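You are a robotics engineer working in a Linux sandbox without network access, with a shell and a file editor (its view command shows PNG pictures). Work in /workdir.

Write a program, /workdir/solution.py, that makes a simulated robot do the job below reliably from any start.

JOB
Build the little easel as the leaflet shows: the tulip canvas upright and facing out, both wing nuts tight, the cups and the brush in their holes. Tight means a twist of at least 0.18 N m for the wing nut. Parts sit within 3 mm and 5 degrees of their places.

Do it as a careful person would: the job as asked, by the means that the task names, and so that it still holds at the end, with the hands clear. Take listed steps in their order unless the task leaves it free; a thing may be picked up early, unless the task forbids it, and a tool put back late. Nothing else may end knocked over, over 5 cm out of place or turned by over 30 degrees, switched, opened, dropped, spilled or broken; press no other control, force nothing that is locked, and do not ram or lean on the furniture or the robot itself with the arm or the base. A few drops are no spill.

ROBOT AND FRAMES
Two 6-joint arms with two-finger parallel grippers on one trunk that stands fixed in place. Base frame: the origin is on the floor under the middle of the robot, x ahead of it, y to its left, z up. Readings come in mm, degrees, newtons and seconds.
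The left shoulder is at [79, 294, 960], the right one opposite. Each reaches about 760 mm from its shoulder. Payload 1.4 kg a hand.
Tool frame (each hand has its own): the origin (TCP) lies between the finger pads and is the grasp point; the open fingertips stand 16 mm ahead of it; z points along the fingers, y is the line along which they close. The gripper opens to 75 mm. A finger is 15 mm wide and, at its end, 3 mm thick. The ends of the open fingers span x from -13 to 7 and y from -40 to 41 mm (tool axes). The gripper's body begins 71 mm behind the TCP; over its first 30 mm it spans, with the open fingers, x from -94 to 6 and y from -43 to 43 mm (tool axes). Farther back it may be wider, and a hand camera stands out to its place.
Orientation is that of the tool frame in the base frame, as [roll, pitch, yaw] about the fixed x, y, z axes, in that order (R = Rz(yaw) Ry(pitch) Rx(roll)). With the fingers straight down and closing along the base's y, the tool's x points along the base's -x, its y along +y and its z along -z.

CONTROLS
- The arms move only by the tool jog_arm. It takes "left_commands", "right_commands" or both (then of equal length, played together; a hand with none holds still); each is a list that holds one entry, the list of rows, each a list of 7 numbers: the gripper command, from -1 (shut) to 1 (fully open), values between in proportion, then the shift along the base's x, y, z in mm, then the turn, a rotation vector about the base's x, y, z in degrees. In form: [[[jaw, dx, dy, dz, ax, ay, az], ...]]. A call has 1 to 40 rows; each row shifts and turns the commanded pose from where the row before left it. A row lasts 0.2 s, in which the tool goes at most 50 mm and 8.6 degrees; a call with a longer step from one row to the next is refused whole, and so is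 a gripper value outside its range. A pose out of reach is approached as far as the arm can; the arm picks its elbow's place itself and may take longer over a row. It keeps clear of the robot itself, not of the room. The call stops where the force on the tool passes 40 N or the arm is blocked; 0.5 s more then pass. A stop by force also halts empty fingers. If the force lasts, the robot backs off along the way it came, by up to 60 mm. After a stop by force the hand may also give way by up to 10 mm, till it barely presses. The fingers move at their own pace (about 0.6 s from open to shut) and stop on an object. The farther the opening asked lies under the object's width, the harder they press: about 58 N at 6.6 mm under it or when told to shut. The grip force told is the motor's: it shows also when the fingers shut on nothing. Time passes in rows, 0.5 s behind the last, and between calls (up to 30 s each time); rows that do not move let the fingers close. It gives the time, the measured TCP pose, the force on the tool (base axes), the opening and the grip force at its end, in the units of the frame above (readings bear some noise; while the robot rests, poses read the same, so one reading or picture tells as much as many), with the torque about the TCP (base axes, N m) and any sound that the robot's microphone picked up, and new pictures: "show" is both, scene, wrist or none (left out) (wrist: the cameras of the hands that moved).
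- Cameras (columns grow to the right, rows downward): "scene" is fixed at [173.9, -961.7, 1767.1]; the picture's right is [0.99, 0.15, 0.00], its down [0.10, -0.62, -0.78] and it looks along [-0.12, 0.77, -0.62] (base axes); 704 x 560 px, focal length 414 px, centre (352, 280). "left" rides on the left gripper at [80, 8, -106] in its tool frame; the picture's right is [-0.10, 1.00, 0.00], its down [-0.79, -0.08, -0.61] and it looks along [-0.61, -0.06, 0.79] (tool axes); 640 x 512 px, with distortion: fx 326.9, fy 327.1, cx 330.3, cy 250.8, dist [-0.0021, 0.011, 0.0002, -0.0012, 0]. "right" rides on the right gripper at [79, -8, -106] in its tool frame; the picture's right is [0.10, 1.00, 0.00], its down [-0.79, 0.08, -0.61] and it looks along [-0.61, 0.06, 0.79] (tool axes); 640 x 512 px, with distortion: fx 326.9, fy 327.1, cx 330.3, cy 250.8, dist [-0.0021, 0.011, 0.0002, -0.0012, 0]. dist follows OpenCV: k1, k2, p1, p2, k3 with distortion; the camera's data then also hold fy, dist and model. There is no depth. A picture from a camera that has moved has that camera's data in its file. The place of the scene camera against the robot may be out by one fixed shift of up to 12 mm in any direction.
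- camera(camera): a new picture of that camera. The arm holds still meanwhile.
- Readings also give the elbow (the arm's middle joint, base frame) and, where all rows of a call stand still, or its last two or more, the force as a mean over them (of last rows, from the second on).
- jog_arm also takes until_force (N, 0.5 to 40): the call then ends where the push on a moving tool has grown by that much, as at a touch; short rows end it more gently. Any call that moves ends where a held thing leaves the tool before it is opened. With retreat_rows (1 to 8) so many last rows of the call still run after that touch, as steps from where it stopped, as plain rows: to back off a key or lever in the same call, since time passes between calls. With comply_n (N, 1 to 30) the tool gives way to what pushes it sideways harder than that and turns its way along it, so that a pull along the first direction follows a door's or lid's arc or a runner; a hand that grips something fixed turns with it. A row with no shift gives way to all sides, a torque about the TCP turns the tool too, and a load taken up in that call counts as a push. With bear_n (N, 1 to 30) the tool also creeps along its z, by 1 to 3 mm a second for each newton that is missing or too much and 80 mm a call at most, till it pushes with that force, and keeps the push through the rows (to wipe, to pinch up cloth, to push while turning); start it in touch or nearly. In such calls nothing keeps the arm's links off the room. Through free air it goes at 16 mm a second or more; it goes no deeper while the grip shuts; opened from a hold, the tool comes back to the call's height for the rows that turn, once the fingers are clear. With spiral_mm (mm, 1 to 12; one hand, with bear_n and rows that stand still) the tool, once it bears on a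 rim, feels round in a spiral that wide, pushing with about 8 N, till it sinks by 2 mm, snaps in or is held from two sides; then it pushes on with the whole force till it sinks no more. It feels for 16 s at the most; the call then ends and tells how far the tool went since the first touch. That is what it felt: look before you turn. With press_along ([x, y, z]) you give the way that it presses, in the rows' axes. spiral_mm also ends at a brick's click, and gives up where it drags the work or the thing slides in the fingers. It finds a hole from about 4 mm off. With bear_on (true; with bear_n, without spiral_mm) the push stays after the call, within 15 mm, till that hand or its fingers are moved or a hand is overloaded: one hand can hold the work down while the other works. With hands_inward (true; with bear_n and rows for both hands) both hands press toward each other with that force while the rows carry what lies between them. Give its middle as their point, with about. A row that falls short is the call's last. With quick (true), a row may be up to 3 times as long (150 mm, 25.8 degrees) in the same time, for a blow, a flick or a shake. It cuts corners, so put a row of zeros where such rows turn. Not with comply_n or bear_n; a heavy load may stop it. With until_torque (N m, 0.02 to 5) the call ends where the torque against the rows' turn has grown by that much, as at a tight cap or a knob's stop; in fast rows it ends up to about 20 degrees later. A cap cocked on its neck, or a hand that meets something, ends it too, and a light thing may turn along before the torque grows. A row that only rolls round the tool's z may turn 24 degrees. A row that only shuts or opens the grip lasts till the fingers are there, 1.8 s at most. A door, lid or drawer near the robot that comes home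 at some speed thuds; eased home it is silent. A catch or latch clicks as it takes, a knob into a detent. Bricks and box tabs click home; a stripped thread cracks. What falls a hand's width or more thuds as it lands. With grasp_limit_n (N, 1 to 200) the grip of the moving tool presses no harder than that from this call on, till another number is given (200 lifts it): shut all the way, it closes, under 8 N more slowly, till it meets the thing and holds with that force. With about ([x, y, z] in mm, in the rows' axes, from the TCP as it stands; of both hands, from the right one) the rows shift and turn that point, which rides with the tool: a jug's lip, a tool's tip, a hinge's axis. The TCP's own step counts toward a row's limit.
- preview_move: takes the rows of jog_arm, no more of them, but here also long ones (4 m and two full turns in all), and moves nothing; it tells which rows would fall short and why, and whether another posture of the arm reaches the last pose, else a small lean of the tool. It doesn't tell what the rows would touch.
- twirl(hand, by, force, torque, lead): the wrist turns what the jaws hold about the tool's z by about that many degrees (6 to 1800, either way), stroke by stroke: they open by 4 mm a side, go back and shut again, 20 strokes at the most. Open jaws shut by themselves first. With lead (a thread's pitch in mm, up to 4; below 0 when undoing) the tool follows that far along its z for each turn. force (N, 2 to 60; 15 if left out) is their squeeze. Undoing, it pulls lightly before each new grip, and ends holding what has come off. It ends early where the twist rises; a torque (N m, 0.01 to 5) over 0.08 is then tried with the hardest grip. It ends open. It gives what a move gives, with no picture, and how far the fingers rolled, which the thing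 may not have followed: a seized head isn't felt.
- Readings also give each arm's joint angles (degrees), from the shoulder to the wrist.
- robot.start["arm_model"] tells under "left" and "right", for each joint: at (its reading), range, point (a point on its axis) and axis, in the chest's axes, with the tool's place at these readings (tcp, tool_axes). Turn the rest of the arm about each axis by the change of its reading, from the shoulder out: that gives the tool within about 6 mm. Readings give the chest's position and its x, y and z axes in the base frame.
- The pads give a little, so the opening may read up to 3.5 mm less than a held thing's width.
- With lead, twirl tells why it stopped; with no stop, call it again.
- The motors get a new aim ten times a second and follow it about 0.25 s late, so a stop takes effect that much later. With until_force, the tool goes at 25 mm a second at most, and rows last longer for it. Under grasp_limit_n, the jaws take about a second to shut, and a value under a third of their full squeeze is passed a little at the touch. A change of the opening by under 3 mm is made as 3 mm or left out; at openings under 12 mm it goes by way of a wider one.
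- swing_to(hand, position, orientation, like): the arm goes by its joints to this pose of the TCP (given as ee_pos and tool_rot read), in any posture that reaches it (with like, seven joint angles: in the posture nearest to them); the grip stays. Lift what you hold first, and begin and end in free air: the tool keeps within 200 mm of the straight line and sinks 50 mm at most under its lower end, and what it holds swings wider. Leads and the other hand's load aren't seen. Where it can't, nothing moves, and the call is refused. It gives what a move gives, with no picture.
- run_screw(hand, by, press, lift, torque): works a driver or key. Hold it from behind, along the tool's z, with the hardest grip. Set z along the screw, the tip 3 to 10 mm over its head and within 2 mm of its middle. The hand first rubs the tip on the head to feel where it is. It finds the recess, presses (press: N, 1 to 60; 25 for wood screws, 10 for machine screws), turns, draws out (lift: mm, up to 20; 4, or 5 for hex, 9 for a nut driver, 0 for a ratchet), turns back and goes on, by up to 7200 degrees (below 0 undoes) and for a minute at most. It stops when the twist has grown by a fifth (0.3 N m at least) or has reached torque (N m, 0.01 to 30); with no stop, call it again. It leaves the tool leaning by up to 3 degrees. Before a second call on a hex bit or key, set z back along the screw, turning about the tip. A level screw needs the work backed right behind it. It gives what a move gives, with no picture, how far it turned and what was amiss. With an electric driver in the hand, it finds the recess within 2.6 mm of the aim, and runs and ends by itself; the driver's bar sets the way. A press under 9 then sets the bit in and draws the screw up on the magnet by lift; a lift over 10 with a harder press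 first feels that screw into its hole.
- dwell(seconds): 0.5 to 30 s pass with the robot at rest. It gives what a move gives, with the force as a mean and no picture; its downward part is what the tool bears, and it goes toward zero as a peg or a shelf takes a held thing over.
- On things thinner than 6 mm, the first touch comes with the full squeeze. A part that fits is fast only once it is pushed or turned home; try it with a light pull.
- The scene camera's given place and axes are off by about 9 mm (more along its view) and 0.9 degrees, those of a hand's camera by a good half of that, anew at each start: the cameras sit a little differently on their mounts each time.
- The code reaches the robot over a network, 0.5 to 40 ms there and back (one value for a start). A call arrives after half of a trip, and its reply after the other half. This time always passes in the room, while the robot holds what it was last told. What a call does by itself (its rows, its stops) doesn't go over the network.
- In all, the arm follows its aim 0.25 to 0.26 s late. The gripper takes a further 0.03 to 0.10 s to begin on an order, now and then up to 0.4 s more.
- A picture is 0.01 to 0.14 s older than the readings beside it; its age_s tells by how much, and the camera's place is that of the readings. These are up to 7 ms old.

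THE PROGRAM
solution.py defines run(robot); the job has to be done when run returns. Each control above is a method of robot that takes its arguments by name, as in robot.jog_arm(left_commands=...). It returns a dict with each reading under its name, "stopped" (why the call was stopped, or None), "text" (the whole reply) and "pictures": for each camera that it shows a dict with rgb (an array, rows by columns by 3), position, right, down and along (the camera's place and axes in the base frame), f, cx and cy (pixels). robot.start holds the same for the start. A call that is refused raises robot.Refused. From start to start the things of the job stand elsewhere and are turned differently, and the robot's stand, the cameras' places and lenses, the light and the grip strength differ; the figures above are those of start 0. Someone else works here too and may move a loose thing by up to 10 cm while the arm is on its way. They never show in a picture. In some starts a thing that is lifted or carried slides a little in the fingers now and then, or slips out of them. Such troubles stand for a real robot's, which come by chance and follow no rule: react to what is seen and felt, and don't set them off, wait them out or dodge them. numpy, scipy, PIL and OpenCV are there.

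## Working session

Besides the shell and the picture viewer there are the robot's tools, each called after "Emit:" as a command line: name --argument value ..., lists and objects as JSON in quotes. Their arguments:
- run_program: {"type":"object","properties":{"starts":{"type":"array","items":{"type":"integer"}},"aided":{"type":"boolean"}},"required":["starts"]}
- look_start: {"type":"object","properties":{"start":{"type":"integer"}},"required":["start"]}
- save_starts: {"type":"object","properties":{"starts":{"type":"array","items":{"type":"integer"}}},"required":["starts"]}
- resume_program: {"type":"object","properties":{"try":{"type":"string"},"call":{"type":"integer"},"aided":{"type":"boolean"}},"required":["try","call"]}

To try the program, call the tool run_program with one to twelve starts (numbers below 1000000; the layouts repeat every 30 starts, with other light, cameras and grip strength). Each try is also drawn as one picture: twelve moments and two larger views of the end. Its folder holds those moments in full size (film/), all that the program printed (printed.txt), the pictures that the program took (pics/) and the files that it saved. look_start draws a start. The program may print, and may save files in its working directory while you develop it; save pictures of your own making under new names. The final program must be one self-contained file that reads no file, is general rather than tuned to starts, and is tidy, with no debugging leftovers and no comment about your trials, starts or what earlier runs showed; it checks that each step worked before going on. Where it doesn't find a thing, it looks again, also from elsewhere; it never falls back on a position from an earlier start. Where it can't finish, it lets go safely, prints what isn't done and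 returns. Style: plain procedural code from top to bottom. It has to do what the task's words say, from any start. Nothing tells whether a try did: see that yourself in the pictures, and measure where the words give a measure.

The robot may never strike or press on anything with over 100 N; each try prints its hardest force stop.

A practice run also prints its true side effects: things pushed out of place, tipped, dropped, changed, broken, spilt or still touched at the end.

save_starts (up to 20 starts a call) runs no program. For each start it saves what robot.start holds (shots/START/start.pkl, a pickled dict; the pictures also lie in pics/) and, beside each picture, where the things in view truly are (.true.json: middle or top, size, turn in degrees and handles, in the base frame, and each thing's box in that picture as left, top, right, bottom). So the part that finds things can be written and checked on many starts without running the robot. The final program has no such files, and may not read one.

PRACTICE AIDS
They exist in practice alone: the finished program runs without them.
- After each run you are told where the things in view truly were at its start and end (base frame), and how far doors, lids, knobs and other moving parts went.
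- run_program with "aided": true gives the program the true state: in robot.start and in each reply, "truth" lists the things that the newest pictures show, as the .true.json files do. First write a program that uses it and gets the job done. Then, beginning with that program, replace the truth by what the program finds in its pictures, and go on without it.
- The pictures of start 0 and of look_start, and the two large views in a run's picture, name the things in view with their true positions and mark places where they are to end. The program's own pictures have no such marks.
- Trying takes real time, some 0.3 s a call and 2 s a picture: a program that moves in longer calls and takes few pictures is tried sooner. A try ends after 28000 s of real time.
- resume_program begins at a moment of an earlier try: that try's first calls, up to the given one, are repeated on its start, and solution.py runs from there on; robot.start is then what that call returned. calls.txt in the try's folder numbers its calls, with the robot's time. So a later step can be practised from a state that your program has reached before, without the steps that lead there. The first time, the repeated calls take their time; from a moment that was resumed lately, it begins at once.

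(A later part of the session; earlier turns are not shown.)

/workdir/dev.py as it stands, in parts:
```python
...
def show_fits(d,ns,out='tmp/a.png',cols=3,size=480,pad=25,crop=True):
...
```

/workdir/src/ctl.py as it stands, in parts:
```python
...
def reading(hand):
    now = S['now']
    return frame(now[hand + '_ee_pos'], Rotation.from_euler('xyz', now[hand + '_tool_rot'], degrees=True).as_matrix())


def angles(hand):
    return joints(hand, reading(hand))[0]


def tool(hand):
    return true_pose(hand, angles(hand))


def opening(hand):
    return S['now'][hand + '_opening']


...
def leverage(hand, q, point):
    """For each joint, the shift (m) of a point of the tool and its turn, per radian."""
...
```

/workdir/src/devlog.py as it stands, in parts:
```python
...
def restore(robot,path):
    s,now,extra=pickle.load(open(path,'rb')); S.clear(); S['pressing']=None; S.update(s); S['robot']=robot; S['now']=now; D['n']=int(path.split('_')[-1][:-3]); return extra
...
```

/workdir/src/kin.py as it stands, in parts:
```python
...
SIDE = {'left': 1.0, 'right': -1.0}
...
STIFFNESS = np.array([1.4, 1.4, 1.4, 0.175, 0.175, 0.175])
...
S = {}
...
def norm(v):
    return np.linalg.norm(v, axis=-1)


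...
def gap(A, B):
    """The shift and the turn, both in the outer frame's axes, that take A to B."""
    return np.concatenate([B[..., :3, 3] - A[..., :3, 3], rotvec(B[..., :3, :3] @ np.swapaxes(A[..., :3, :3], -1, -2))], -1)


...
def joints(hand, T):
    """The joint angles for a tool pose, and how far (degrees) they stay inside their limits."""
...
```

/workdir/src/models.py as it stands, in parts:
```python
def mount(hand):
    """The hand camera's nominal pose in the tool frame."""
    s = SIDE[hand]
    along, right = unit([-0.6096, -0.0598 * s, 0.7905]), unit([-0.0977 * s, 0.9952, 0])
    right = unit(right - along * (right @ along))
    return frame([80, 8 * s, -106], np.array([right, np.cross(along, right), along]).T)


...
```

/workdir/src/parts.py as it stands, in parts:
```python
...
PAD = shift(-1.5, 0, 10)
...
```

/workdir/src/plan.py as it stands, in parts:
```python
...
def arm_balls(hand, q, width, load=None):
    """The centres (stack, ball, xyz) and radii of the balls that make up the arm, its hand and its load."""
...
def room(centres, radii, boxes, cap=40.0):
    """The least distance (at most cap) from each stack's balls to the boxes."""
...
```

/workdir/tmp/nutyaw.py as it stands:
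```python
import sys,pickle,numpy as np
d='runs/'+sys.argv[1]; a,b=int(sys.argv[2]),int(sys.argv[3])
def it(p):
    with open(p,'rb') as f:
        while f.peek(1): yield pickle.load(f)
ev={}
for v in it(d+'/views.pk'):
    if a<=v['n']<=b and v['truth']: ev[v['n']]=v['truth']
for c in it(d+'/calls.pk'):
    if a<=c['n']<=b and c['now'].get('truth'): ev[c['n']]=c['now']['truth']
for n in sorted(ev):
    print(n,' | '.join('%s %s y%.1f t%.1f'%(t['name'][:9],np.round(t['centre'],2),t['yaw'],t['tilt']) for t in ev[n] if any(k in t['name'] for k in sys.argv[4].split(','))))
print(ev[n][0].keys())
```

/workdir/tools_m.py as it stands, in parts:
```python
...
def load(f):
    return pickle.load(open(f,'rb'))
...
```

```bash
cd /workdir && export OMP_NUM_THREADS=1; cat > tmp/tq2.py <<'E'
import sys,pickle,numpy as np
src=''.join(open('src/%s.py'%f).read() for f in ('kin','vis','models','parts','devlog','ctl'))
exec(src)
def it(p):
    with open(p,'rb') as f:
        while f.peek(1): yield pickle.load(f)
for run in sys.argv[1:]:
  for hand in SIDE:
    X=[];Y=[];K=[]
    for c in it('runs/'+run+'/calls.pk'):
        if c['hand']!=hand or c['now']['stopped'] or 'reach' in c['now']['text']: continue
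        h=hand; S['now']=c['now']; q=angles(h); dq=joints(h,c['aims'][-1])[0]-q
        if np.abs(dq).max()>8: continue
        J=leverage(h,q,np.zeros(3)); tau=J@np.r_[c['now'][h+'_force'],c['now'][h+'_ft_torque']]
        X.append(dq);Y.append(-tau);K.append(np.abs(gap(c['aims'][-2],c['aims'][-1])).max()<1e-6)
    X,Y,K=map(np.array,(X,Y,K))
    for still in (True,False):
        m=K==still
        out=[]
        for j in range(6):
            A=np.c_[X[m,j],np.ones(m.sum())]; p=np.linalg.lstsq(A,Y[m,j],rcond=None)[0]; out.append('%.2f %+.2f sd%.2f/%.2f'%(p[0],p[1],(Y[m,j]-A@p).std(),Y[m,j].std()))
        print(run,hand,'still' if still else 'move',m.sum(),' | '.join(out))
E
python tmp/tq2.py 042_start23 040_start5; python - <<'E'
import pickle
with open('/workdir/runs/042_start23/calls.pk','rb') as f:
    while f.peek(1):
        c=pickle.load(f)
        if c['n'] in (614,788): print(c['now']['text'][:900]); print('--')
E
```

```text
042_start23 left still 50 1.01 -0.05 sd0.22/0.25 | -0.20 +0.00 sd0.35/0.35 | 0.75 -0.15 sd0.40/0.48 | -0.43 -0.14 sd0.22/0.27 | -0.05 -0.01 sd0.09/0.09 | 0.16 +0.00 sd0.04/0.09
042_start23 left move 110 0.66 +0.05 sd0.40/0.42 | -0.03 -0.18 sd0.54/0.54 | 0.53 -0.39 sd1.18/1.20 | -0.10 -0.24 sd0.80/0.80 | -0.14 +0.03 sd0.13/0.14 | 0.19 +0.02 sd0.12/0.14
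042_start23 right still 133 0.36 +0.04 sd0.29/0.31 | 0.11 +0.08 sd0.47/0.47 | 0.02 -0.24 sd0.66/0.66 | 0.09 -0.19 sd0.41/0.43 | 0.01 -0.00 sd0.12/0.12 | 0.16 -0.02 sd0.06/0.14
042_start23 right move 207 0.33 -0.08 sd0.42/0.43 | -0.08 -0.08 sd0.62/0.63 | 0.49 -0.16 sd1.09/1.15 | -0.28 -0.18 sd0.75/0.77 | -0.09 +0.01 sd0.14/0.14 | 0.18 -0.03 sd0.14/0.15
040_start5 left still 93 0.05 +0.05 sd0.29/0.29 | 0.87 +0.10 sd0.57/0.73 | 0.09 +0.14 sd0.73/0.75 | -0.03 -0.02 sd0.35/0.35 | 0.04 +0.00 sd0.13/0.14 | 0.09 +0.03 sd0.08/0.10
040_start5 left move 316 0.01 +0.03 sd0.41/0.41 | 0.03 -0.05 sd0.61/0.61 | -0.00 -0.18 sd1.13/1.13 | 0.03 -0.12 sd0.82/0.82 | 0.03 -0.01 sd0.15/0.15 | 0.03 +0.02 sd0.13/0.13
040_start5 right still 33 0.53 +0.02 sd0.21/0.23 | 1.15 +0.15 sd0.44/0.87 | 0.64 -0.04 sd0.35/0.43 | 0.24 +0.00 sd0.17/0.21 | 0.10 +0.00 sd0.10/0.11 | 0.06 +0.00 sd0.04/0.04
040_start5 right move 140 0.15 -0.05 sd0.28/0.28 | 0.49 +0.02 sd0.49/0.56 | 0.16 -0.13 sd0.69/0.70 | -0.00 -0.09 sd0.47/0.47 | 0.08 +0.02 sd0.12/0.13 | 0.10 +0.02 sd0.07/0.08
time: 1158.0
left_ee_pos: [421.1, 84.0, 947.4]
left_tool_rot: [179.9, 33.4, -163.0]
left_force: [1.0, -0.9, 0.4]
left_mean force: [1.66, -2.69, 0.9]
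left_ft_torque: [0.08, -0.01, 0.45]
left_opening: 29.0
left_gripper_force: 58.1
left_joint angles: [37.0, 19.7, 0.0, 90.7, 48.5, 116.6, 49.0]
left_elbow: [147.0, 234.0, 1209.0]
right_ee_pos: [242.7, -495.1, 1003.2]
right_tool_rot: [-179.1, 15.6, 151.2]
right_force: [0.2, 0.1, -0.1]
right_mean force: [0.08, -0.46, 0.21]
right_ft_torque: [0.02, -0.03, 0.01]
right_opening: 74.6
right_gripper_force: 0.0
right_joint angles: [-46.5, -5.7, 0.0, 104.0, 66.5, 86.1, -17.1]
right_elbow: [55.9, -296.1, 1222.9]
left joints allow a turn about the tool's z of: [170.0, -70.0]
chest position: [-0.1, 0.1, 960.0]
chest axes: [[1.0, 0.0, 0.0], [0.0, 1.0, 0.0], [0.0, 0.0, 1.0]]
--
time: 1494.1
left_ee_pos: [258.4, 470.3, 998.2]
left_tool_rot: [-175.2, 6.8, -148.0]
left_force: [0.1, -0.8, -0.2]
left_ft_torque: [-0.01, -0.03, 0.01]
left_opening: 74.9
left_gripper_force: 0.0
left_joint angles: [-42.7, 1.9, 0.0, 97.9, 74.5, 84.0, -10.6]
left_elbow: [81.1, 319.1, 1224.1]
right_ee_pos: [411.5, -23.8, 973.2]
right_tool_rot: [174.4, 41.8, 178.3]
right_force: [-0.8, -0.3, -0.6]
right_ft_torque: [-0.13, -0.09, 0.03]
right_opening: 29.0
right_gripper_force: 57.9
right_joint angles: [43.8, 14.4, 0.0, 96.2, 33.7, 113.9, 35.6]
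right_elbow: [122.1, -241.0, 1216.1]
right joints allow a turn about the tool's z of: [80.0, -160.0]
chest position: [-0.1, 0.1, 960.0]
chest axes: [[1.0, 0.0, 0.0], [0.0, 1.0, 0.0], [0.0, 0.0, 1.0]]
--
```

```bash
cd /workdir && ls runs | tr '\n' ' '; echo; grep -lc "tighten\|stroke" runs/*/log.txt | tr '\n' ' '; echo; for r in runs/040_start*; do echo $r $(grep -c "tighten" $r/log.txt) $(grep -c stroke $r/log.txt); done
```

```text
003_start1 004_start2 005_start2 006_start2 007_start2 008_start2 009_start0 009_start11 009_start12 009_start15 009_start3 009_start7 010_start2 011_start17 012_start35 012_start38 012_start47 012_start48 012_start50 012_start52 012_start54 012_start56 012_start57 012_start58 013_start63 013_start75 014_start75 015_start75 016_start63 017_start63 018_start63 018_start74 018_start75 019_start63 019_start75 020_start63 020_start74 021_start63 022_start63 023_start63 024_start63 025_start63 026_start63 027_start63 028_start63 029_start63 030_start63 031_start63 032_start63 033_start63 034_start12 034_start14 034_start19 034_start7 035_start12 036_start0 036_start1 036_start10 036_start11 036_start13 036_start2 036_start3 036_start4 036_start5 036_start6 036_start8 036_start9 037_start10 037_start15 037_start16 037_start17 037_start18 037_start20 037_start21 037_start22 037_start5 038_start23 038_start24 038_start25 038_start26 038_start27 038_start28 038_start29 039_start0 039_start10 039_start12 039_start18 039_start2 039_start21 039_start5 039_start8 040_start0 040_start10 040_start12 040_start15 040_start18 040_start23 040_start29 040_start5 041_start0 042_start23 
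runs/034_start19/log.txt runs/040_start0/log.txt runs/040_start15/log.txt runs/040_start18/log.txt runs/040_start23/log.txt runs/040_start5/log.txt runs/042_start23/log.txt 
runs/040_start0 685 24
runs/040_start10 0 0
runs/040_start12 0 0
runs/040_start15 12 0
runs/040_start18 18 24
runs/040_start23 103 24
runs/040_start29 0 0
runs/040_start5 7 26
```

```bash
cd /workdir && export OMP_NUM_THREADS=1; for r in 040_start18 040_start5 040_start23 040_start15; do echo $r; grep "tighten\|stroke" runs/$r/log.txt | grep -B2 -A1 tighten | head -24 | cut -c1-40 | tr '\n' '|'; echo; done; for r in 029 030 031 032 033; do echo $r; tail -4 runs/${r}_start63/log.txt | cut -c1-150; done
```

```text
040_start18
[581] tighten 9.84 3.0 0.01|[582] tighten 6.84 6.0 0.04|[583] tighten 3.84 9.0 0.05|[584] tighten 0.84 12.0 0.01|[585] tighten -2.16 15.0 0.02|[590] TROUBLE the nut 2 could not be tig|[652] stroke 90.0 0.29 12.8|--|[765] stroke 90.32 0.23 12.8|[770] stroke 90.38 0.87 29.1|[776] tighten 80.51 0.2 0.03|[777] tighten 77.51 0.96 0.18|[778] tighten 74.51 1.03 0.19|[779] tighten 71.51 -0.12 -0.05|[780] tighten 68.51 0.05 -0.03|[781] tighten 65.51 0.35 0.05|[782] tighten 62.51 1.05 0.11|[783] tighten 59.51 1.25 0.23|[784] tighten 56.51 1.44 0.22|[785] tighten 53.51 1.71 0.27|[786] tighten 50.51 1.98 0.27|[787] tighten 47.51 2.08 0.31|
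040_start5
[680] stroke 90.99 0.24 12.7|[685] stroke 90.74 0.83 29.3|[691] tighten 58.93 0.3 0.05|[692] tighten 55.93 1.22 0.13|[693] tighten 52.93 1.54 0.27|[694] tighten 49.93 1.37 0.24|[695] tighten 46.93 1.89 0.3|[696] tighten 43.93 2.12 0.35|[749] stroke 90.0 0.36 12.7|[755] stroke 90.21 0.44 29.2|[760] TROUBLE the nut 1 could not be tig|
040_start23
[601] stroke 84.87 0.07 12.5|[606] stroke 90.24 0.75 29.0|[612] tighten 81.41 0.53 -0.05|[613] tighten 78.41 1.44 0.16|[614] tighten 75.41 1.6 0.23|[615] tighten 72.41 1.36 0.18|[616] tighten 69.41 1.49 0.17|[617] tighten 66.41 1.18 0.1|[618] tighten 63.41 1.07 0.07|[619] tighten 60.41 1.04 0.11|[620] tighten 57.41 1.68 0.18|[621] tighten 54.41 1.61 0.17|[622] tighten 51.41 2.12 0.28|[623] tighten 48.41 2.51 0.32|[658] tighten 12.34 3.0 0.06|[659] tighten 9.34 6.0 0.02|[660] tighten 6.34 9.0 0.07|[661] tighten 3.34 12.0 0.04|[662] tighten 0.34 15.0 0.04|[663] tighten -2.66 18.0 0.04|[670] tighten 10.1 12.18 -0.07|[671] tighten 7.1 12.65 0.04|[672] tighten 4.1 12.87 0.04|[673] tighten 1.1 12.89 0.04|
040_start15
[567] tighten 26.32 3.0 0.04|[568] tighten 23.32 6.0 0.03|[569] tighten 20.32 9.0 0.02|[570] tighten 17.32 12.0 0.03|[571] tighten 14.32 15.0 0.07|[572] tighten 11.32 18.0 0.04|[573] tighten 8.32 21.0 0.02|[574] tighten 5.32 24.0 0.04|[575] tighten 2.32 27.0 0.04|[576] tighten -0.68 30.1 0.06|[577] tighten -3.68 33.1 0.01|[582] TROUBLE the nut 1 could not be tig|
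029
[333] eased 2.27 [-1.9   0.79  1.79]
[338]   TRUTH tulip canvas [-4.29 15.99 87.  ] yaw 0.0 tilt 1 [808.0, 899.0]
[339] === MOVE crossbar left inf 0.0 True
[339] TROUBLE no plan
030
[318]   fit mate n 35 sup 0.79 [-1.68 -0.03 -0.   -0.01 -0.1   0.02]
[318]   fit mate n 52 sup 0.87 [ 0.42 -1.42 -0.   -0.06 -0.    0.06]
[318]   fit nut 2 n 125 sup 0.59 [-1.4  -0.13  0.06 -0.06 -0.37  0.  ]
[318] line_up [-1.81 -1.71 -0.02 -0.06 -0.06  0.1   0.1  -0.11 -0.2  -0.16 -0.13  0.45] [0.51 0.62 0.98 0.48 0.73 0.57]
031
[325] R leaned [ 0.64  0.42  6.42  0.18 -0.18 -0.91] [ 6.46 -7.65  2.65  1.55  2.35  1.22] [('was', [490.0, 23.0, 939.0], -8.0, 0), ('win', [491.0, 23
[328]   settle [-0.73  0.36 -2.59] [0.13 0.85 0.9 ]
[330]   fit easel n 365 sup 0.37 [-0.32 -0.42 -0.7  -0.35 -0.1   3.16]
[330]   fit easel n 394 sup 0.5 [ 1.6   1.49  3.25  1.85 -0.73  1.17]
032
[349] regrip 28.3 [ 1.   -0.07  0.69]
[350] !! left stopped in row 3 (left hand): the held thing left the tool; the commanded pose is now the measured one []
[350] turned 5 False 12.6 [-3.56 -1.38 -6.01] [ 1.08  0.28 71.12] -7.01 [0.0, -0.02, 0.01] []
[351] truth [('eas', [451.0, -30.0, 753.0], -95.0), ('was', [494.0, 20.0, 940.0], -9.0), ('win', [494.0, 19.0, 953.0], 150.0)]
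033
[645] sup [0.39 0.74 0.74 0.75 0.75 0.61 0.5  0.35 0.39 0.4  0.41 0.41]
[645] nut [483.6   29.82 938.69] -51.96 [([433.0, -4.0, 753.0], -118.0), ([490.0, 30.0, 948.0], 126.0)] start 28.55
[647]   settle [0.76 1.79 0.65] [-0.28  1.43  0.39]
[648] regrip 12.7
```

```bash
cd /workdir && export OMP_NUM_THREADS=1; cat > tmp/tq.py <<'E'
import sys,pickle,numpy as np
src=''.join(open('src/%s.py'%f).read() for f in ('kin','vis','models','parts','devlog','ctl'))
exec(src)
d='runs/'+sys.argv[1]; a,b=int(sys.argv[2]),int(sys.argv[3])
def it(p):
    with open(p,'rb') as f:
        while f.peek(1): yield pickle.load(f)
out=[]
for c in it(d+'/calls.pk'):
    if a<=c['n']<=b and c['jaw']<-0.9:
        h=c['hand']; S['now']=c['now']; q=angles(h); dq=joints(h,c['aims'][-1])[0]-q
        J=leverage(h,q,PAD[:3,3]); tau=dq*STIFFNESS
        sig=np.array([.35,.35,.35,.05,.05,.05]); pr=np.array([5,5,5,.08,.08,2])
        A=np.vstack([J/sig[:,None],np.diag(1/pr)]); w2=np.linalg.lstsq(A,np.r_[tau/sig,np.zeros(6)],rcond=None)[0]
        tr=c['now'].get('truth',[]); nut=[t for t in tr if 'nut' in t['name']]; bs=[t['yaw'] for t in tr if 'base' in t['name']]
        nut=min(nut,key=lambda t:norm(np.array(t['centre'])-reading(h)[:3,3])) if nut else {'yaw':0}
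        out.append('%d o%.0f y%.0f b%s %s'%(c['n'],opening(h),nut['yaw'],'%.0f'%bs[0] if bs else '', 'stop' if c['now']['stopped'] else '%.2f/%.2f'%(-w2[5],c['now'][h+'_ft_torque'][2])))
print(sys.argv[1],h,' | '.join(out))
E
python tmp/tq.py 040_start18 755 790; python tmp/tq.py 040_start5 670 698; python tmp/tq.py 040_start23 595 625; grep -n "turned" runs/033_start63/log.txt | sed -n '20,36p' | cut -c1-130
```

```text
040_start18 right 755 o13 y170 b-100 0.17/0.06 | 759 o29 y170 b-100 -0.03/-0.01 | 760 o29 y80 b-100 0.13/0.04 | 764 o13 y80 b-100 -0.02/0.00 | 765 o13 y-10 b-100 0.06/0.11 | 769 o29 y-10 b-100 0.03/0.01 | 770 o29 y-99 b-100 0.22/0.11 | 774 o13 y-98 b-100 -0.01/-0.03 | 775 o13 y-105 b-100 stop | 776 o13 y-107 b-100 0.01/0.03 | 777 o13 y-109 b-100 0.16/0.18 | 778 o13 y-109 b-100 0.19/0.19 | 779 o12 y-107 b-100 -0.02/-0.05 | 780 o12 y-108 b-100 0.03/-0.03 | 781 o12 y-108 b-100 0.07/0.05 | 782 o12 y-109 b-100 0.19/0.11 | 783 o12 y-111 b-100 0.21/0.23 | 784 o12 y-113 b-100 0.24/0.22 | 785 o12 y-115 b-100 0.31/0.27 | 786 o12 y-118 b-100 0.36/0.27 | 787 o12 y-120 b-100 0.37/0.31 | 788 o12 y-120 b-100 0.13/0.12 | 789 o12 y-120 b-100 0.03/0.06
040_start5 left 673 o29 y119 b-106 0.32/-0.02 | 674 o29 y29 b-106 0.12/0.07 | 679 o13 y29 b-106 0.38/0.00 | 680 o13 y-61 b-106 0.13/0.06 | 684 o29 y-61 b-106 0.36/0.04 | 685 o29 y-151 b-106 0.19/0.18 | 689 o13 y-150 b-106 0.38/0.00 | 690 o12 y-158 b-106 stop | 691 o12 y-160 b-106 0.14/0.05 | 692 o12 y-162 b-106 0.29/0.13 | 693 o12 y-164 b-106 0.35/0.27 | 694 o12 y-167 b-106 0.33/0.24 | 695 o12 y-169 b-106 0.42/0.30 | 696 o12 y-172 b-106 0.46/0.35 | 697 o12 y-173 b-106 0.22/0.11 | 698 o12 y-174 b-106 0.10/0.07
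040_start23 left 595 o29 y10 b-90 0.05/0.08 | 600 o12 y10 b-90 -0.11/-0.03 | 601 o12 y-74 b-90 -0.06/0.06 | 605 o29 y-74 b-90 -0.11/0.01 | 606 o29 y-163 b-90 0.10/0.15 | 610 o12 y-162 b-90 -0.10/0.01 | 611 o12 y-169 b-90 stop | 612 o12 y-172 b-90 0.04/-0.05 | 613 o12 y-173 b-90 0.24/0.16 | 614 o12 y-174 b-90 0.27/0.23 | 615 o12 y-174 b-90 0.20/0.18 | 616 o12 y-174 b-90 0.23/0.17 | 617 o12 y-174 b-90 0.17/0.10 | 618 o12 y-174 b-90 0.15/0.07 | 619 o12 y-174 b-90 0.13/0.11 | 620 o12 y-174 b-90 0.29/0.18 | 621 o12 y-178 b-90 0.27/0.17 | 622 o12 y-179 b-90 0.37/0.28 | 623 o12 y179 b-90 0.46/0.32 | 624 o12 y180 b-90 0.06/0.09 | 625 o12 y180 b-90 0.00/0.01
115:[432] turned 19 True 29.1 [ 0.32  0.38 -1.45] 0.25 0.14
121:[438] turned 20 True 12.7 [-1.63  1.87 -3.64] 0.66 0.08
127:[444] turned 21 True 29.1 [-0.01 -0.18 -0.54] 0.65 0.05
```

```bash
cd /workdir && grep "fit nut" runs/042_start23/log.txt | awk -F'[][]' '{n=$2+0; if (n>455) print}' | sed 's/  */ /g; s/fit nut //' | awk '{printf "%s %s %s yaw%s | ", $1,$3,$5,$NF; if (NR%6==0) print ""}' | cut -c1-220; cat dev.py | grep "^def "
```

```text
[457] 164 0.75 yaw-0.92] | [463] 208 0.73 yaw] | [468] 160 0.8 yaw-0.09] | [473] 209 0.72 yaw] | [479] 160 0.78 yaw0.59] | [484] 209 0.69 yaw0.34] | 
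[490] 160 0.78 yaw0.43] | [495] 217 0.69 yaw0.18] | [500] 158 0.76 yaw0.21] | [505] 208 0.74 yaw0.25] | [511] 160 0.72 yaw-0.18] | [516] 209 0.67 yaw0.19] | 
[522] 158 0.74 yaw] | [527] 208 0.72 yaw0.51] | [532] 160 0.79 yaw0.13] | [537] 209 0.72 yaw0.13] | [543] 160 0.69 yaw0.38] | [548] 208 0.68 yaw0.55] | 
[553] 160 0.83 yaw0.04] | [559] 209 0.74 yaw] | [564] 158 0.69 yaw0.45] | [570] 209 0.67 yaw-0.23] | [575] 159 0.79 yaw0.66] | [580] 209 0.64 yaw0.26] | 
[585] 159 0.75 yaw0.13] | [607] 202 0.7 yaw15.45] | [621] n sup yaw0.33] | [634] n sup yaw0.01] | [638] n sup yaw0.03] | [644] n sup yaw-0.07] | 
[651] 183 0.78 yaw0.26] | [657] 216 0.64 yaw174.68] | [663] 166 0.72 yaw5.16] | [669] 226 0.66 yaw-0.25] | [675] 170 0.85 yaw1.76] | [680] 226 0.63 yaw-0.13] | 
[686] 166 0.86 yaw0.64] | [691] 225 0.7 yaw-0.37] | [696] 165 0.8 yaw0.72] | [702] 217 0.59 yaw8.08] | [707] 158 0.78 yaw] | [713] 229 0.69 yaw0.22] | 
[718] 169 0.77 yaw0.23] | [724] 204 0.64 yaw172.45] | [730] 159 0.82 yaw] | [736] 215 0.62 yaw8.09] | [741] 226 0.68 yaw-0.84] | [747] 159 0.72 yaw-4.12] | 
[753] 208 0.61 yaw172.03] | [759] 160 0.83 yaw] | [765] 228 0.68 yaw-0.17] | [770] 171 0.76 yaw0.86] | [775] 228 0.63 yaw0.49] | [780] 170 0.7 yaw1.24] | 
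[785] 229 0.67 yaw-0.01] | [790] 171 0.71 yaw0.92] | [811] 201 0.7 yaw24.01] | [827] 210 0.64 yaw0.98] | [858] 202 0.75 yaw109.75] | [871] 209 0.69 yaw0.67] | 
def campose(p): return frame(p['position'],Rotation.from_matrix(np.array([p['right'],p['down'],p['along']]).T).as_matrix())
def draw(view,items,scale=3,crop=None,pad=15,flip=True):
def rectify(view,C,x0,x1,y0,y1,z,s=6,grid=10):
def run_views(d):
def full(v):
def rd(r,h): return frame(r[h+'_ee_pos'],Rotation.from_euler('xyz',r[h+'_tool_rot'],degrees=True).as_matrix())
def log(*a): pass
def truth_pose(t):
def calibrated(d,verbose=False):
def show_fits(d,ns,out='tmp/a.png',cols=3,size=480,pad=25,crop=True):
def zoom(d,ns,out,name='washer',r=55,cols=4,size=400,dots=True):
```

```bash
cd /workdir && export OMP_NUM_THREADS=1; python - <<'E'
from dev import *
show_fits('runs/042_start23',[575,580,607,702,790,811,827,858],'tmp/a.png',4,380,pad=22)
E
```

```text
count mismatch 110 109
```

View /workdir/tmp/a.png

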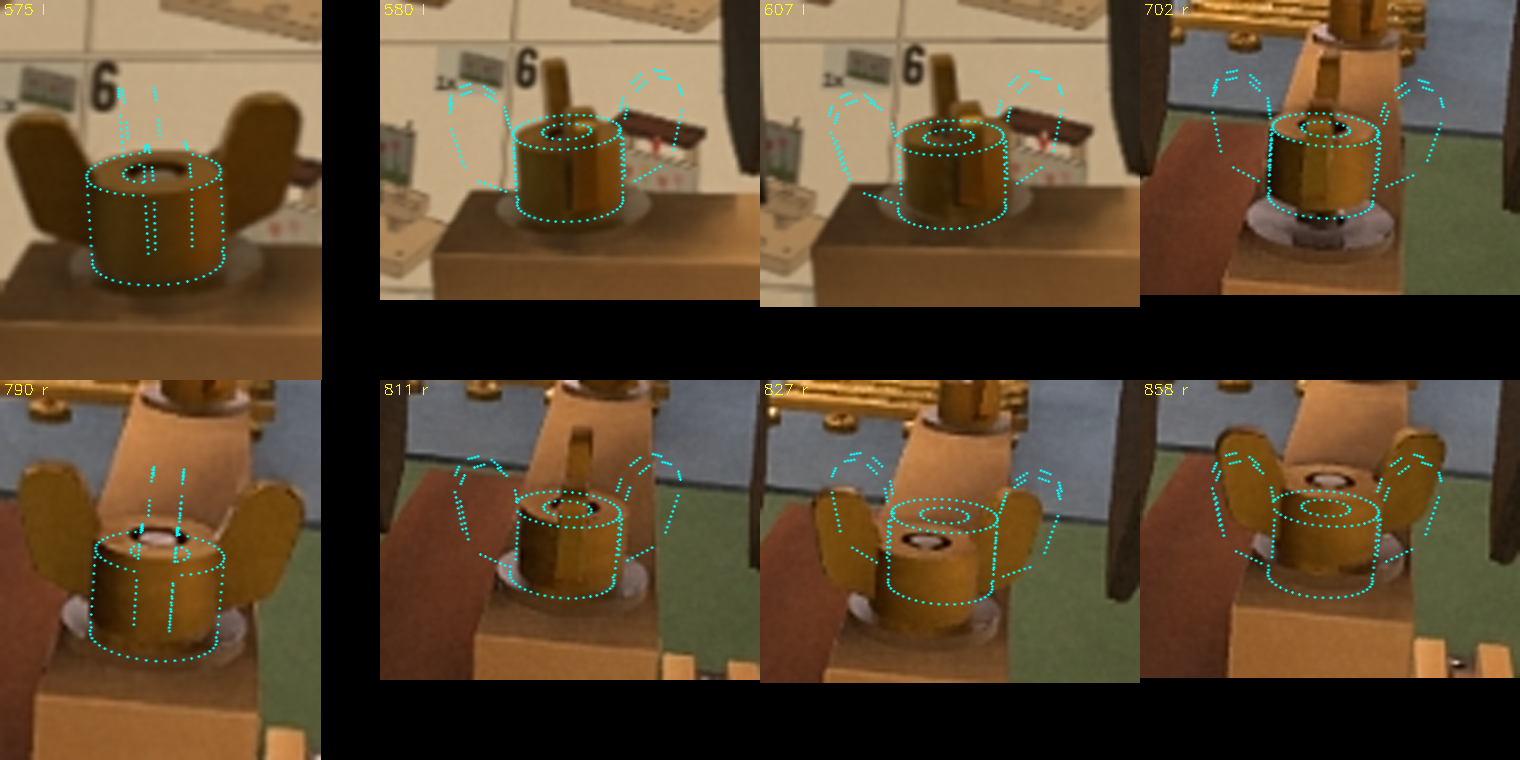

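```bash
cd /workdir && sed -n '/^def run_views/,/^def full/p' dev.py; ls runs/042_start23/pics | grep png | head -5; ls runs/042_start23/pics | grep -c png; head -3 runs/042_start23/log.txt; grep -n " camera" runs/042_start23/calls.txt | awk '$1+0>425' | head -4
```

```text
def run_views(d):
    """views of a run (lazy): list of dicts with 'file'"""
    vs=loadall(d+'/views.pk'); fs=[f for f in sorted(glob.glob(d+'/pics/*.png'),key=lambda f:int(os.path.basename(f).split('_')[0])) if not os.path.basename(f).startswith('000_') and ('left.png' in f or 'right.png' in f)]
    if len(fs)!=len(vs): print('count mismatch',len(fs),len(vs))
    for v,f in zip(vs,fs): v['file']=f
    return vs
def full(v):
1010_right.png
1011_left.png
1019_right.png
1031_right.png
1034_right.png
110
[368] resumed /workdir/runs/040_start23 368
[368] === FIT washer 2 right 4.42
[369] anchored left None [-0.2  0.   0.2  0.   0.   0. ]
429:429 835.5 s camera
432:432 846.5 s camera
441:441 863.8 s camera
442:442 863.8 s camera
```

```bash
cd /workdir && export OMP_NUM_THREADS=1; sed -i 's/    if len(fs)!=len(vs): print(.count mismatch.,len(fs),len(vs))/    if len(fs)!=len(vs): print("count mismatch",len(fs),len(vs)); fs=fs[-len(vs):]/' dev.py; python - <<'E'
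from dev import *
show_fits('runs/042_start23',[575,580,607,702,790,811,827,858],'tmp/a.png',4,380,pad=22)
E
```

```text
count mismatch 110 109
```

View /workdir/tmp/a.png

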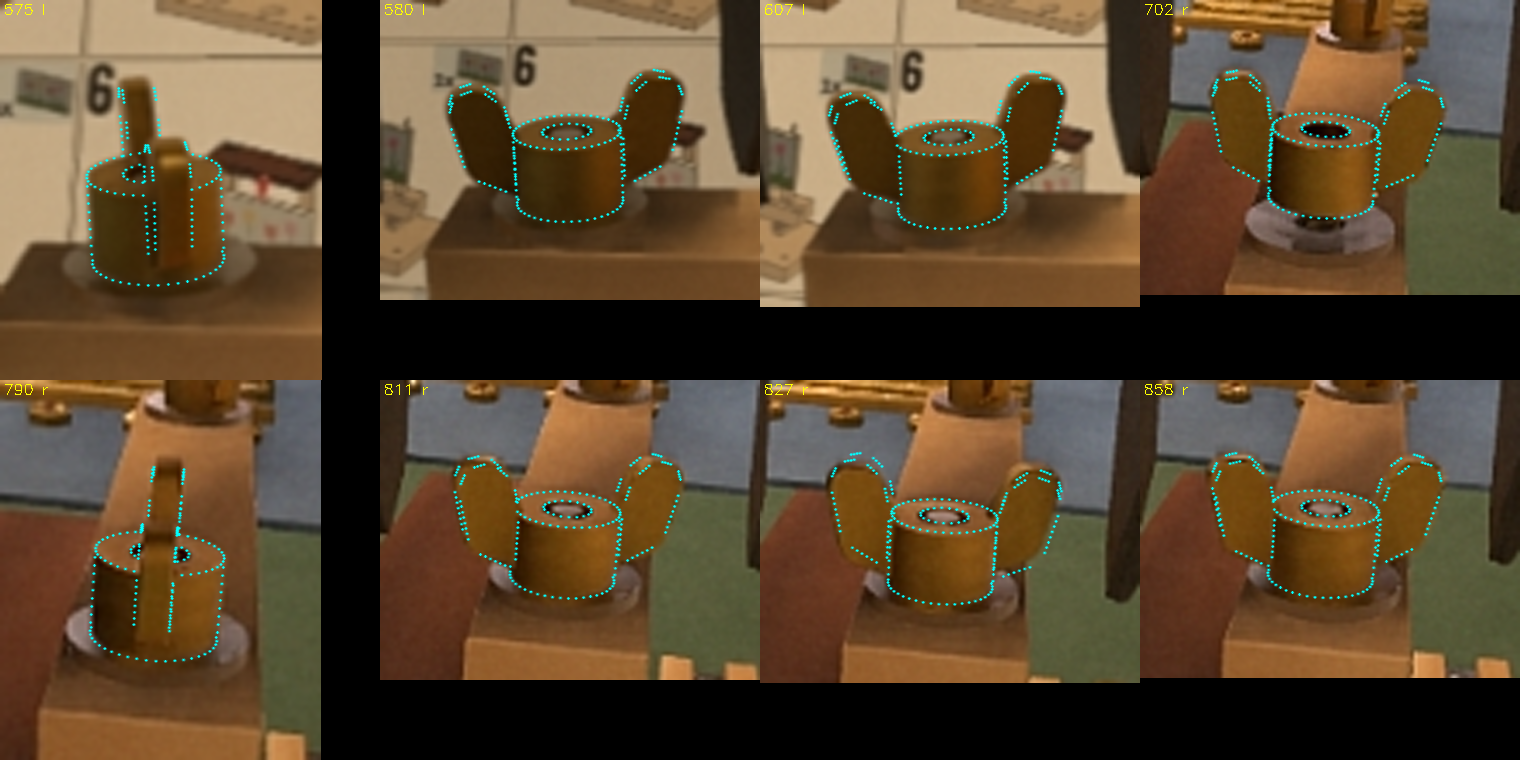

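```bash
cd /workdir && export OMP_NUM_THREADS=1; cat > tmp/body.py <<'E'
import sys,pickle,glob,numpy as np
src=''.join(open('src/%s.py'%f).read() for f in ('kin','vis','models','parts','devlog','ctl','plan'))
exec(src)
def it(p):
    with open(p,'rb') as f:
        while f.peek(1): yield pickle.load(f)
S.update(errors={h:np.zeros(21) for h in SIDE},mount={h:mount(h) for h in SIDE})
box=[(np.eye(4),np.array([-150,-436,795.]),np.array([163,436,860.]))]
rows=[]
for d in sorted(glob.glob('runs/03[4-9]*')+glob.glob('runs/04*')):
    if not os.path.exists(d+'/calls.pk'): continue
    for c in it(d+'/calls.pk'):
        h=c['hand']; S['now']=c['now']; flag="robot's body" in c['now']['text']
        T=c['aims'][-1]
        if T[0,3]>380: continue
        out=[]
        for q in (joints(h,T)[0],angles(h)):
            ce,ra=arm_balls(h,q[None],opening(h)); ds=np.array([room(ce[:,k:k+1],ra[k:k+1],box,60)[0] for k in range(len(ra)) if ra[k]>10]); out+=[ds.min(),ds.argmin()]
        if flag or out[0]<22: rows.append((d[5:],c['n'],flag,*np.round(out,1),c['rows']))
for r in rows:
    if r[2]: print(r)
ok=sorted([r for r in rows if not r[2]],key=lambda r:r[3])
print(len(ok)); [print(r) for r in ok[:25]]
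E
python tmp/body.py | sed 's/np.float64//g' | cut -c1-100
```

```text
('034_start14', 230, True, np.int64(1), np.int64(4), np.int64(6), np.int64(4), 22)
('034_start14', 232, True, np.int64(1), np.int64(4), np.int64(3), np.int64(4), 4)
('034_start14', 234, True, np.int64(1), np.int64(4), np.int64(4), np.int64(4), 4)
('034_start14', 236, True, np.int64(1), np.int64(4), np.int64(3), np.int64(4), 4)
('034_start14', 238, True, np.int64(1), np.int64(4), np.int64(3), np.int64(4), 5)
('034_start14', 242, True, np.int64(20), np.int64(20), np.int64(23), np.int64(4), 2)
('034_start19', 800, True, np.int64(-6), np.int64(4), np.int64(5), np.int64(4), 19)
('034_start19', 802, True, np.int64(-6), np.int64(4), np.int64(2), np.int64(4), 4)
('034_start19', 804, True, np.int64(-6), np.int64(4), np.int64(3), np.int64(4), 4)
('034_start19', 806, True, np.int64(-6), np.int64(4), np.int64(2), np.int64(4), 5)
('034_start19', 808, True, np.int64(-6), np.int64(4), np.int64(2), np.int64(4), 5)
('034_start19', 810, True, np.int64(-6), np.int64(4), np.int64(2), np.int64(4), 5)
('034_start19', 812, True, np.int64(-6), np.int64(4), np.int64(3), np.int64(4), 5)
('034_start19', 814, True, np.int64(-6), np.int64(4), np.int64(3), np.int64(4), 5)
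('034_start19', 816, True, np.int64(-6), np.int64(4), np.int64(3), np.int64(4), 5)
('034_start19', 818, True, np.int64(-6), np.int64(4), np.int64(2), np.int64(4), 5)
('042_start23', 913, True, np.int64(2), np.int64(28), np.int64(2), np.int64(28), 2)
('042_start23', 917, True, np.int64(0), np.int64(28), np.int64(4), np.int64(28), 35)
('042_start23', 923, True, np.int64(0), np.int64(28), np.int64(4), np.int64(28), 2)
('042_start23', 925, True, np.int64(-4), np.int64(28), np.int64(5), np.int64(28), 1)
('042_start23', 927, True, np.int64(-9), np.int64(28), np.int64(4), np.int64(28), 2)
('042_start23', 929, True, np.int64(-11), np.int64(28), np.int64(4), np.int64(28), 36)
('042_start23', 931, True, np.int64(-9), np.int64(28), np.int64(4), np.int64(28), 2)
('042_start23', 933, True, np.int64(-8), np.int64(28), np.int64(4), np.int64(28), 1)
('042_start23', 935, True, np.int64(-6), np.int64(28), np.int64(4), np.int64(28), 1)
('042_start23', 939, True, np.int64(-1), np.int64(28), np.int64(4), np.int64(28), 2)
('042_start23', 941, True, np.int64(2), np.int64(28), np.int64(5), np.int64(28), 2)
180
('042_start23', 946, False, np.int64(-4), np.int64(28), np.int64(11), np.int64(28), 7)
('042_start23', 944, False, np.int64(-2), np.int64(28), np.int64(10), np.int64(28), 35)
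('042_start23', 951, False, np.int64(-2), np.int64(28), np.int64(5), np.int64(28), 6)
('039_start5', 231, False, np.int64(-1), np.int64(28), np.int64(1), np.int64(28), 3)
('042_start23', 945, False, np.int64(-1), np.int64(28), np.int64(11), np.int64(28), 1)
('039_start5', 225, False, np.int64(0), np.int64(28), np.int64(1), np.int64(28), 1)
('039_start5', 226, False, np.int64(0), np.int64(28), np.int64(1), np.int64(28), 2)
('039_start5', 230, False, np.int64(0), np.int64(28), np.int64(1), np.int64(28), 3)
('034_start14', 240, False, np.int64(1), np.int64(4), np.int64(3), np.int64(4), 5)
('042_start23', 916, False, np.int64(1), np.int64(28), np.int64(4), np.int64(28), 1)
('042_start23', 947, False, np.int64(1), np.int64(28), np.int64(12), np.int64(28), 4)
('042_start23', 915, False, np.int64(2), np.int64(28), np.int64(5), np.int64(28), 1)
('042_start23', 919, False, np.int64(2), np.int64(28), np.int64(4), np.int64(28), 2)
('034_start7', 129, False, np.int64(4), np.int64(12), np.int64(4), np.int64(12), 24)
('039_start5', 139, False, np.int64(4), np.int64(28), np.int64(8), np.int64(28), 3)
('042_start23', 920, False, np.int64(4), np.int64(28), np.int64(5), np.int64(28), 2)
('039_start5', 138, False, np.int64(5), np.int64(28), np.int64(9), np.int64(28), 3)
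('039_start5', 169, False, np.int64(5), np.int64(28), np.int64(8), np.int64(28), 3)
('042_start23', 943, False, np.int64(5), np.int64(28), np.int64(9), np.int64(28), 2)
('034_start19', 262, False, np.int64(6), np.int64(12), np.int64(5), np.int64(12), 19)
('039_start5', 168, False, np.int64(6), np.int64(28), np.int64(9), np.int64(28), 3)
('039_start5', 224, False, np.int64(6), np.int64(28), np.int64(7), np.int64(28), 1)
('039_start5', 229, False, np.int64(6), np.int64(28), np.int64(6), np.int64(28), 4)
('040_start5', 723, False, np.int64(6), np.int64(28), np.int64(7), np.int64(28), 1)
('040_start5', 724, False, np.int64(6), np.int64(28), np.int64(7), np.int64(28), 1)
```

```bash
cd /workdir && export OMP_NUM_THREADS=1; python tmp/nutyaw.py 042_start23 988 1018 "brush" | cut -c1-70 | awk 'NR<3 || NR>15' ; python tmp/nutyaw.py 042_start23 1018 1018 "base,cup" | head -1; python - <<'E'
from dev import *
show_fits('runs/042_start23',[1004,1014],'tmp/a.png',2,700,pad=30)
E
```

```text
988 red paint [ 465. -180.  809.] y-90.0 t0.0
989 red paint [ 465. -180.  809.] y-90.0 t0.0
1003 red paint [343. -84. 836.] y-30.0 t0.0
1004 red paint [343. -84. 836.] y-30.0 t0.0
1005 red paint [348. -88. 832.] y-30.0 t7.0
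1006 red paint [344. -85. 824.] y-30.0 t0.0
1007 red paint [344. -85. 811.] y-30.0 t0.0
1008 red paint [344. -85. 811.] y-30.0 t0.0
1009 red paint [345. -85. 811.] y-31.0 t0.0
1010 red paint [345. -85. 811.] y-31.0 t0.0
1011 red paint [345. -85. 811.] y-31.0 t0.0
1012 red paint [341. -84. 811.] y-30.0 t3.0
1013 red paint [341. -86. 811.] y-30.0 t4.0
1014 red paint [341. -86. 811.] y-30.0 t4.0
1015 red paint [341. -86. 811.] y-30.0 t4.0
1016 red paint [341. -86. 811.] y-30.0 t4.0
1017 red paint [341. -86. 811.] y-30.0 t4.0
1018 red paint [341. -86. 811.] y-30.0 t4.0
dict_keys(['name', 'centre', 'size', 'yaw', 'tilt', 'foot_top_z'])
1018 easel bas [392.  19. 753.] y-89.0 t0.0 | dipper cu [341.  64. 767.] y-28.0 t0.0
count mismatch 110 109
```

View /workdir/start0/pics/000_scene.png

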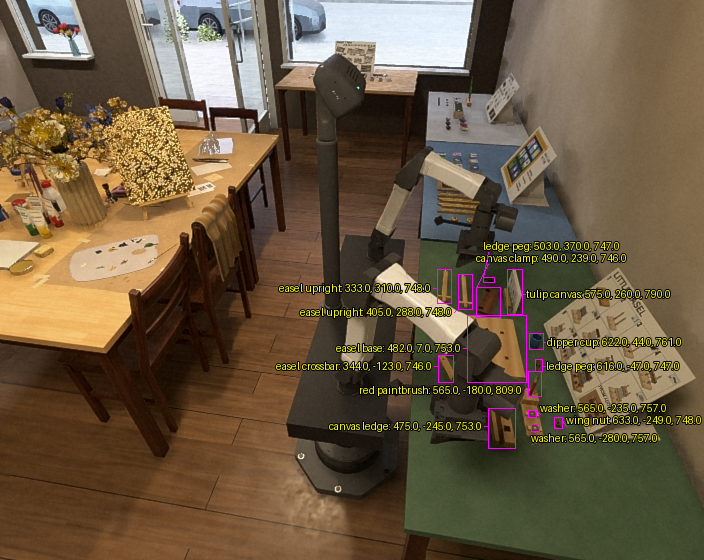

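```bash
cd /workdir && export OMP_NUM_THREADS=1; cat > tmp/br.py <<'E'
import sys,pickle,glob,numpy as np
src=''.join(open('src/%s.py'%f).read() for f in ('kin','vis','models','parts','devlog','ctl','plan','work'))
exec(src)
def it(p):
    with open(p,'rb') as f:
        while f.peek(1): yield pickle.load(f)
restore(None,'runs/042_start23/state_1004.pk') if os.path.exists('runs/042_start23/state_1004.pk') else print(sorted(glob.glob('runs/042_start23/state_1*')))
for c in it('runs/042_start23/calls.pk'):
    if 1006<=c['n']<=1016:
        S['now']=c['now']; h=c['hand']; T=tool(h); print(c['n'],h,c['rows'],opening(h),T[:3,3].round(1),'z',T[:3,2].round(2),'y',T[:3,1].round(2),c['now']['time'])
E
python tmp/br.py; python - <<'E'
import glob,os
from PIL import Image
fs=sorted(glob.glob('/workdir/runs/042_start23/pics/*.png'),key=lambda f:int(os.path.basename(f).split('_')[0]))[-5:-2]
print(fs); im=Image.new('RGB',(1920,512))
for i,f in enumerate(fs): im.paste(Image.open(f),(640*i,0))
im.save('/workdir/tmp/a.png')
E
```

```text
['runs/042_start23/state_1000.pk', 'runs/042_start23/state_1013.pk']
['/workdir/runs/042_start23/pics/1062_right.png', '/workdir/runs/042_start23/pics/1063_left.png', '/workdir/runs/042_start23/pics/1073_right.png']Traceback (most recent call last):
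  File "/workdir/tmp/br.py", line 10, in <module>
    S['now']=c['now']; h=c['hand']; T=tool(h); print(c['n'],h,c['rows'],opening(h),T[:3,3].round(1),'z',T[:3,2].round(2),'y',T[:3,1].round(2),c['now']['time'])
                                      ~~~~^^^
  File "<string>", line 627, in tool
  File "<string>", line 173, in true_pose
KeyError: 'errors'
```

View /workdir/tmp/a.png

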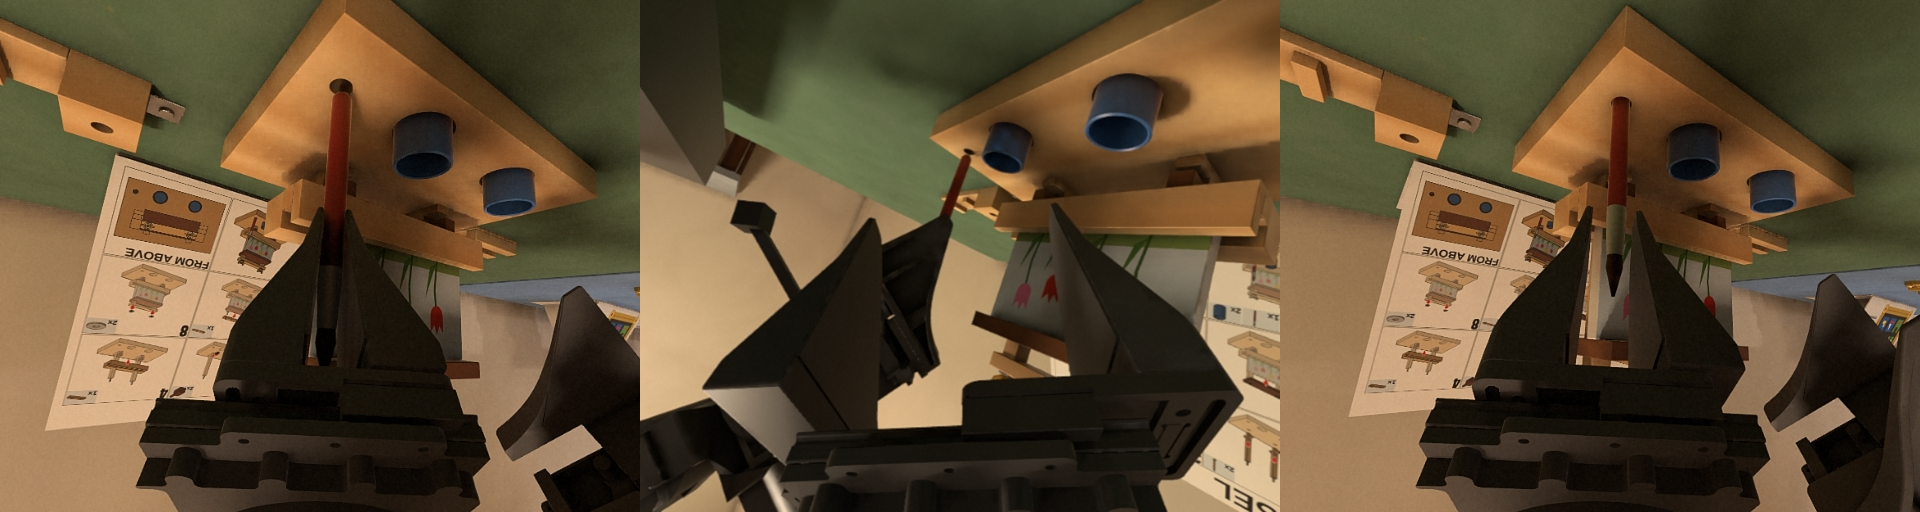

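```bash
cd /workdir && export OMP_NUM_THREADS=1; sed -i 's/state_1004/state_1000/g' tmp/br.py; python tmp/br.py; grep -n "^101[0-4] \|^100[89] " runs/042_start23/calls.txt | cut -c1-100
```

```text
1006 right 35 8.9 [341.8 -88.5 832.9] z [ 0.53  0.31 -0.79] y [-0.51  0.86 -0.  ] 1801.4
1007 right 3 8.9 [342.1 -88.  820.1] z [ 0.53  0.32 -0.79] y [-0.51  0.86  0.  ] 1802.6
1008 right 7 8.9 [342.  -87.8 819.7] z [ 0.53  0.31 -0.79] y [-0.51  0.86  0.  ] 1804.5
1009 right 4 8.9 [343.  -88.  820.5] z [ 0.53  0.32 -0.78] y [-0.51  0.86  0.  ] 1805.8
1010 right 2 8.9 [343.1 -87.8 820.3] z [ 0.53  0.32 -0.78] y [-0.51  0.86  0.01] 1806.7
1011 right 2 8.9 [343.2 -87.8 820.2] z [ 0.53  0.32 -0.78] y [-0.51  0.86  0.01] 1807.7
1012 right 3 19.1 [343.8 -87.6 820.6] z [ 0.54  0.32 -0.78] y [-0.51  0.86  0.01] 1808.8
1013 right 6 19.1 [ 321.7 -101.   855.3] z [ 0.53  0.32 -0.78] y [-0.51  0.86  0.  ] 1810.5
1015 left 20 74.9 [248.2 478.6 998.4] z [ 0.16  0.09 -0.98] y [-0.49  0.87 -0.  ] 1815.2
1008:1008 1805.8 s jog_arm
1009:1009 1806.7 s jog_arm
1010:1010 1807.7 s jog_arm
1011:1011 1808.8 s jog_arm
1012:1012 1810.5 s jog_arm
1013:1013 1810.5 s camera
1014:1014 1815.2 s jog_arm
```

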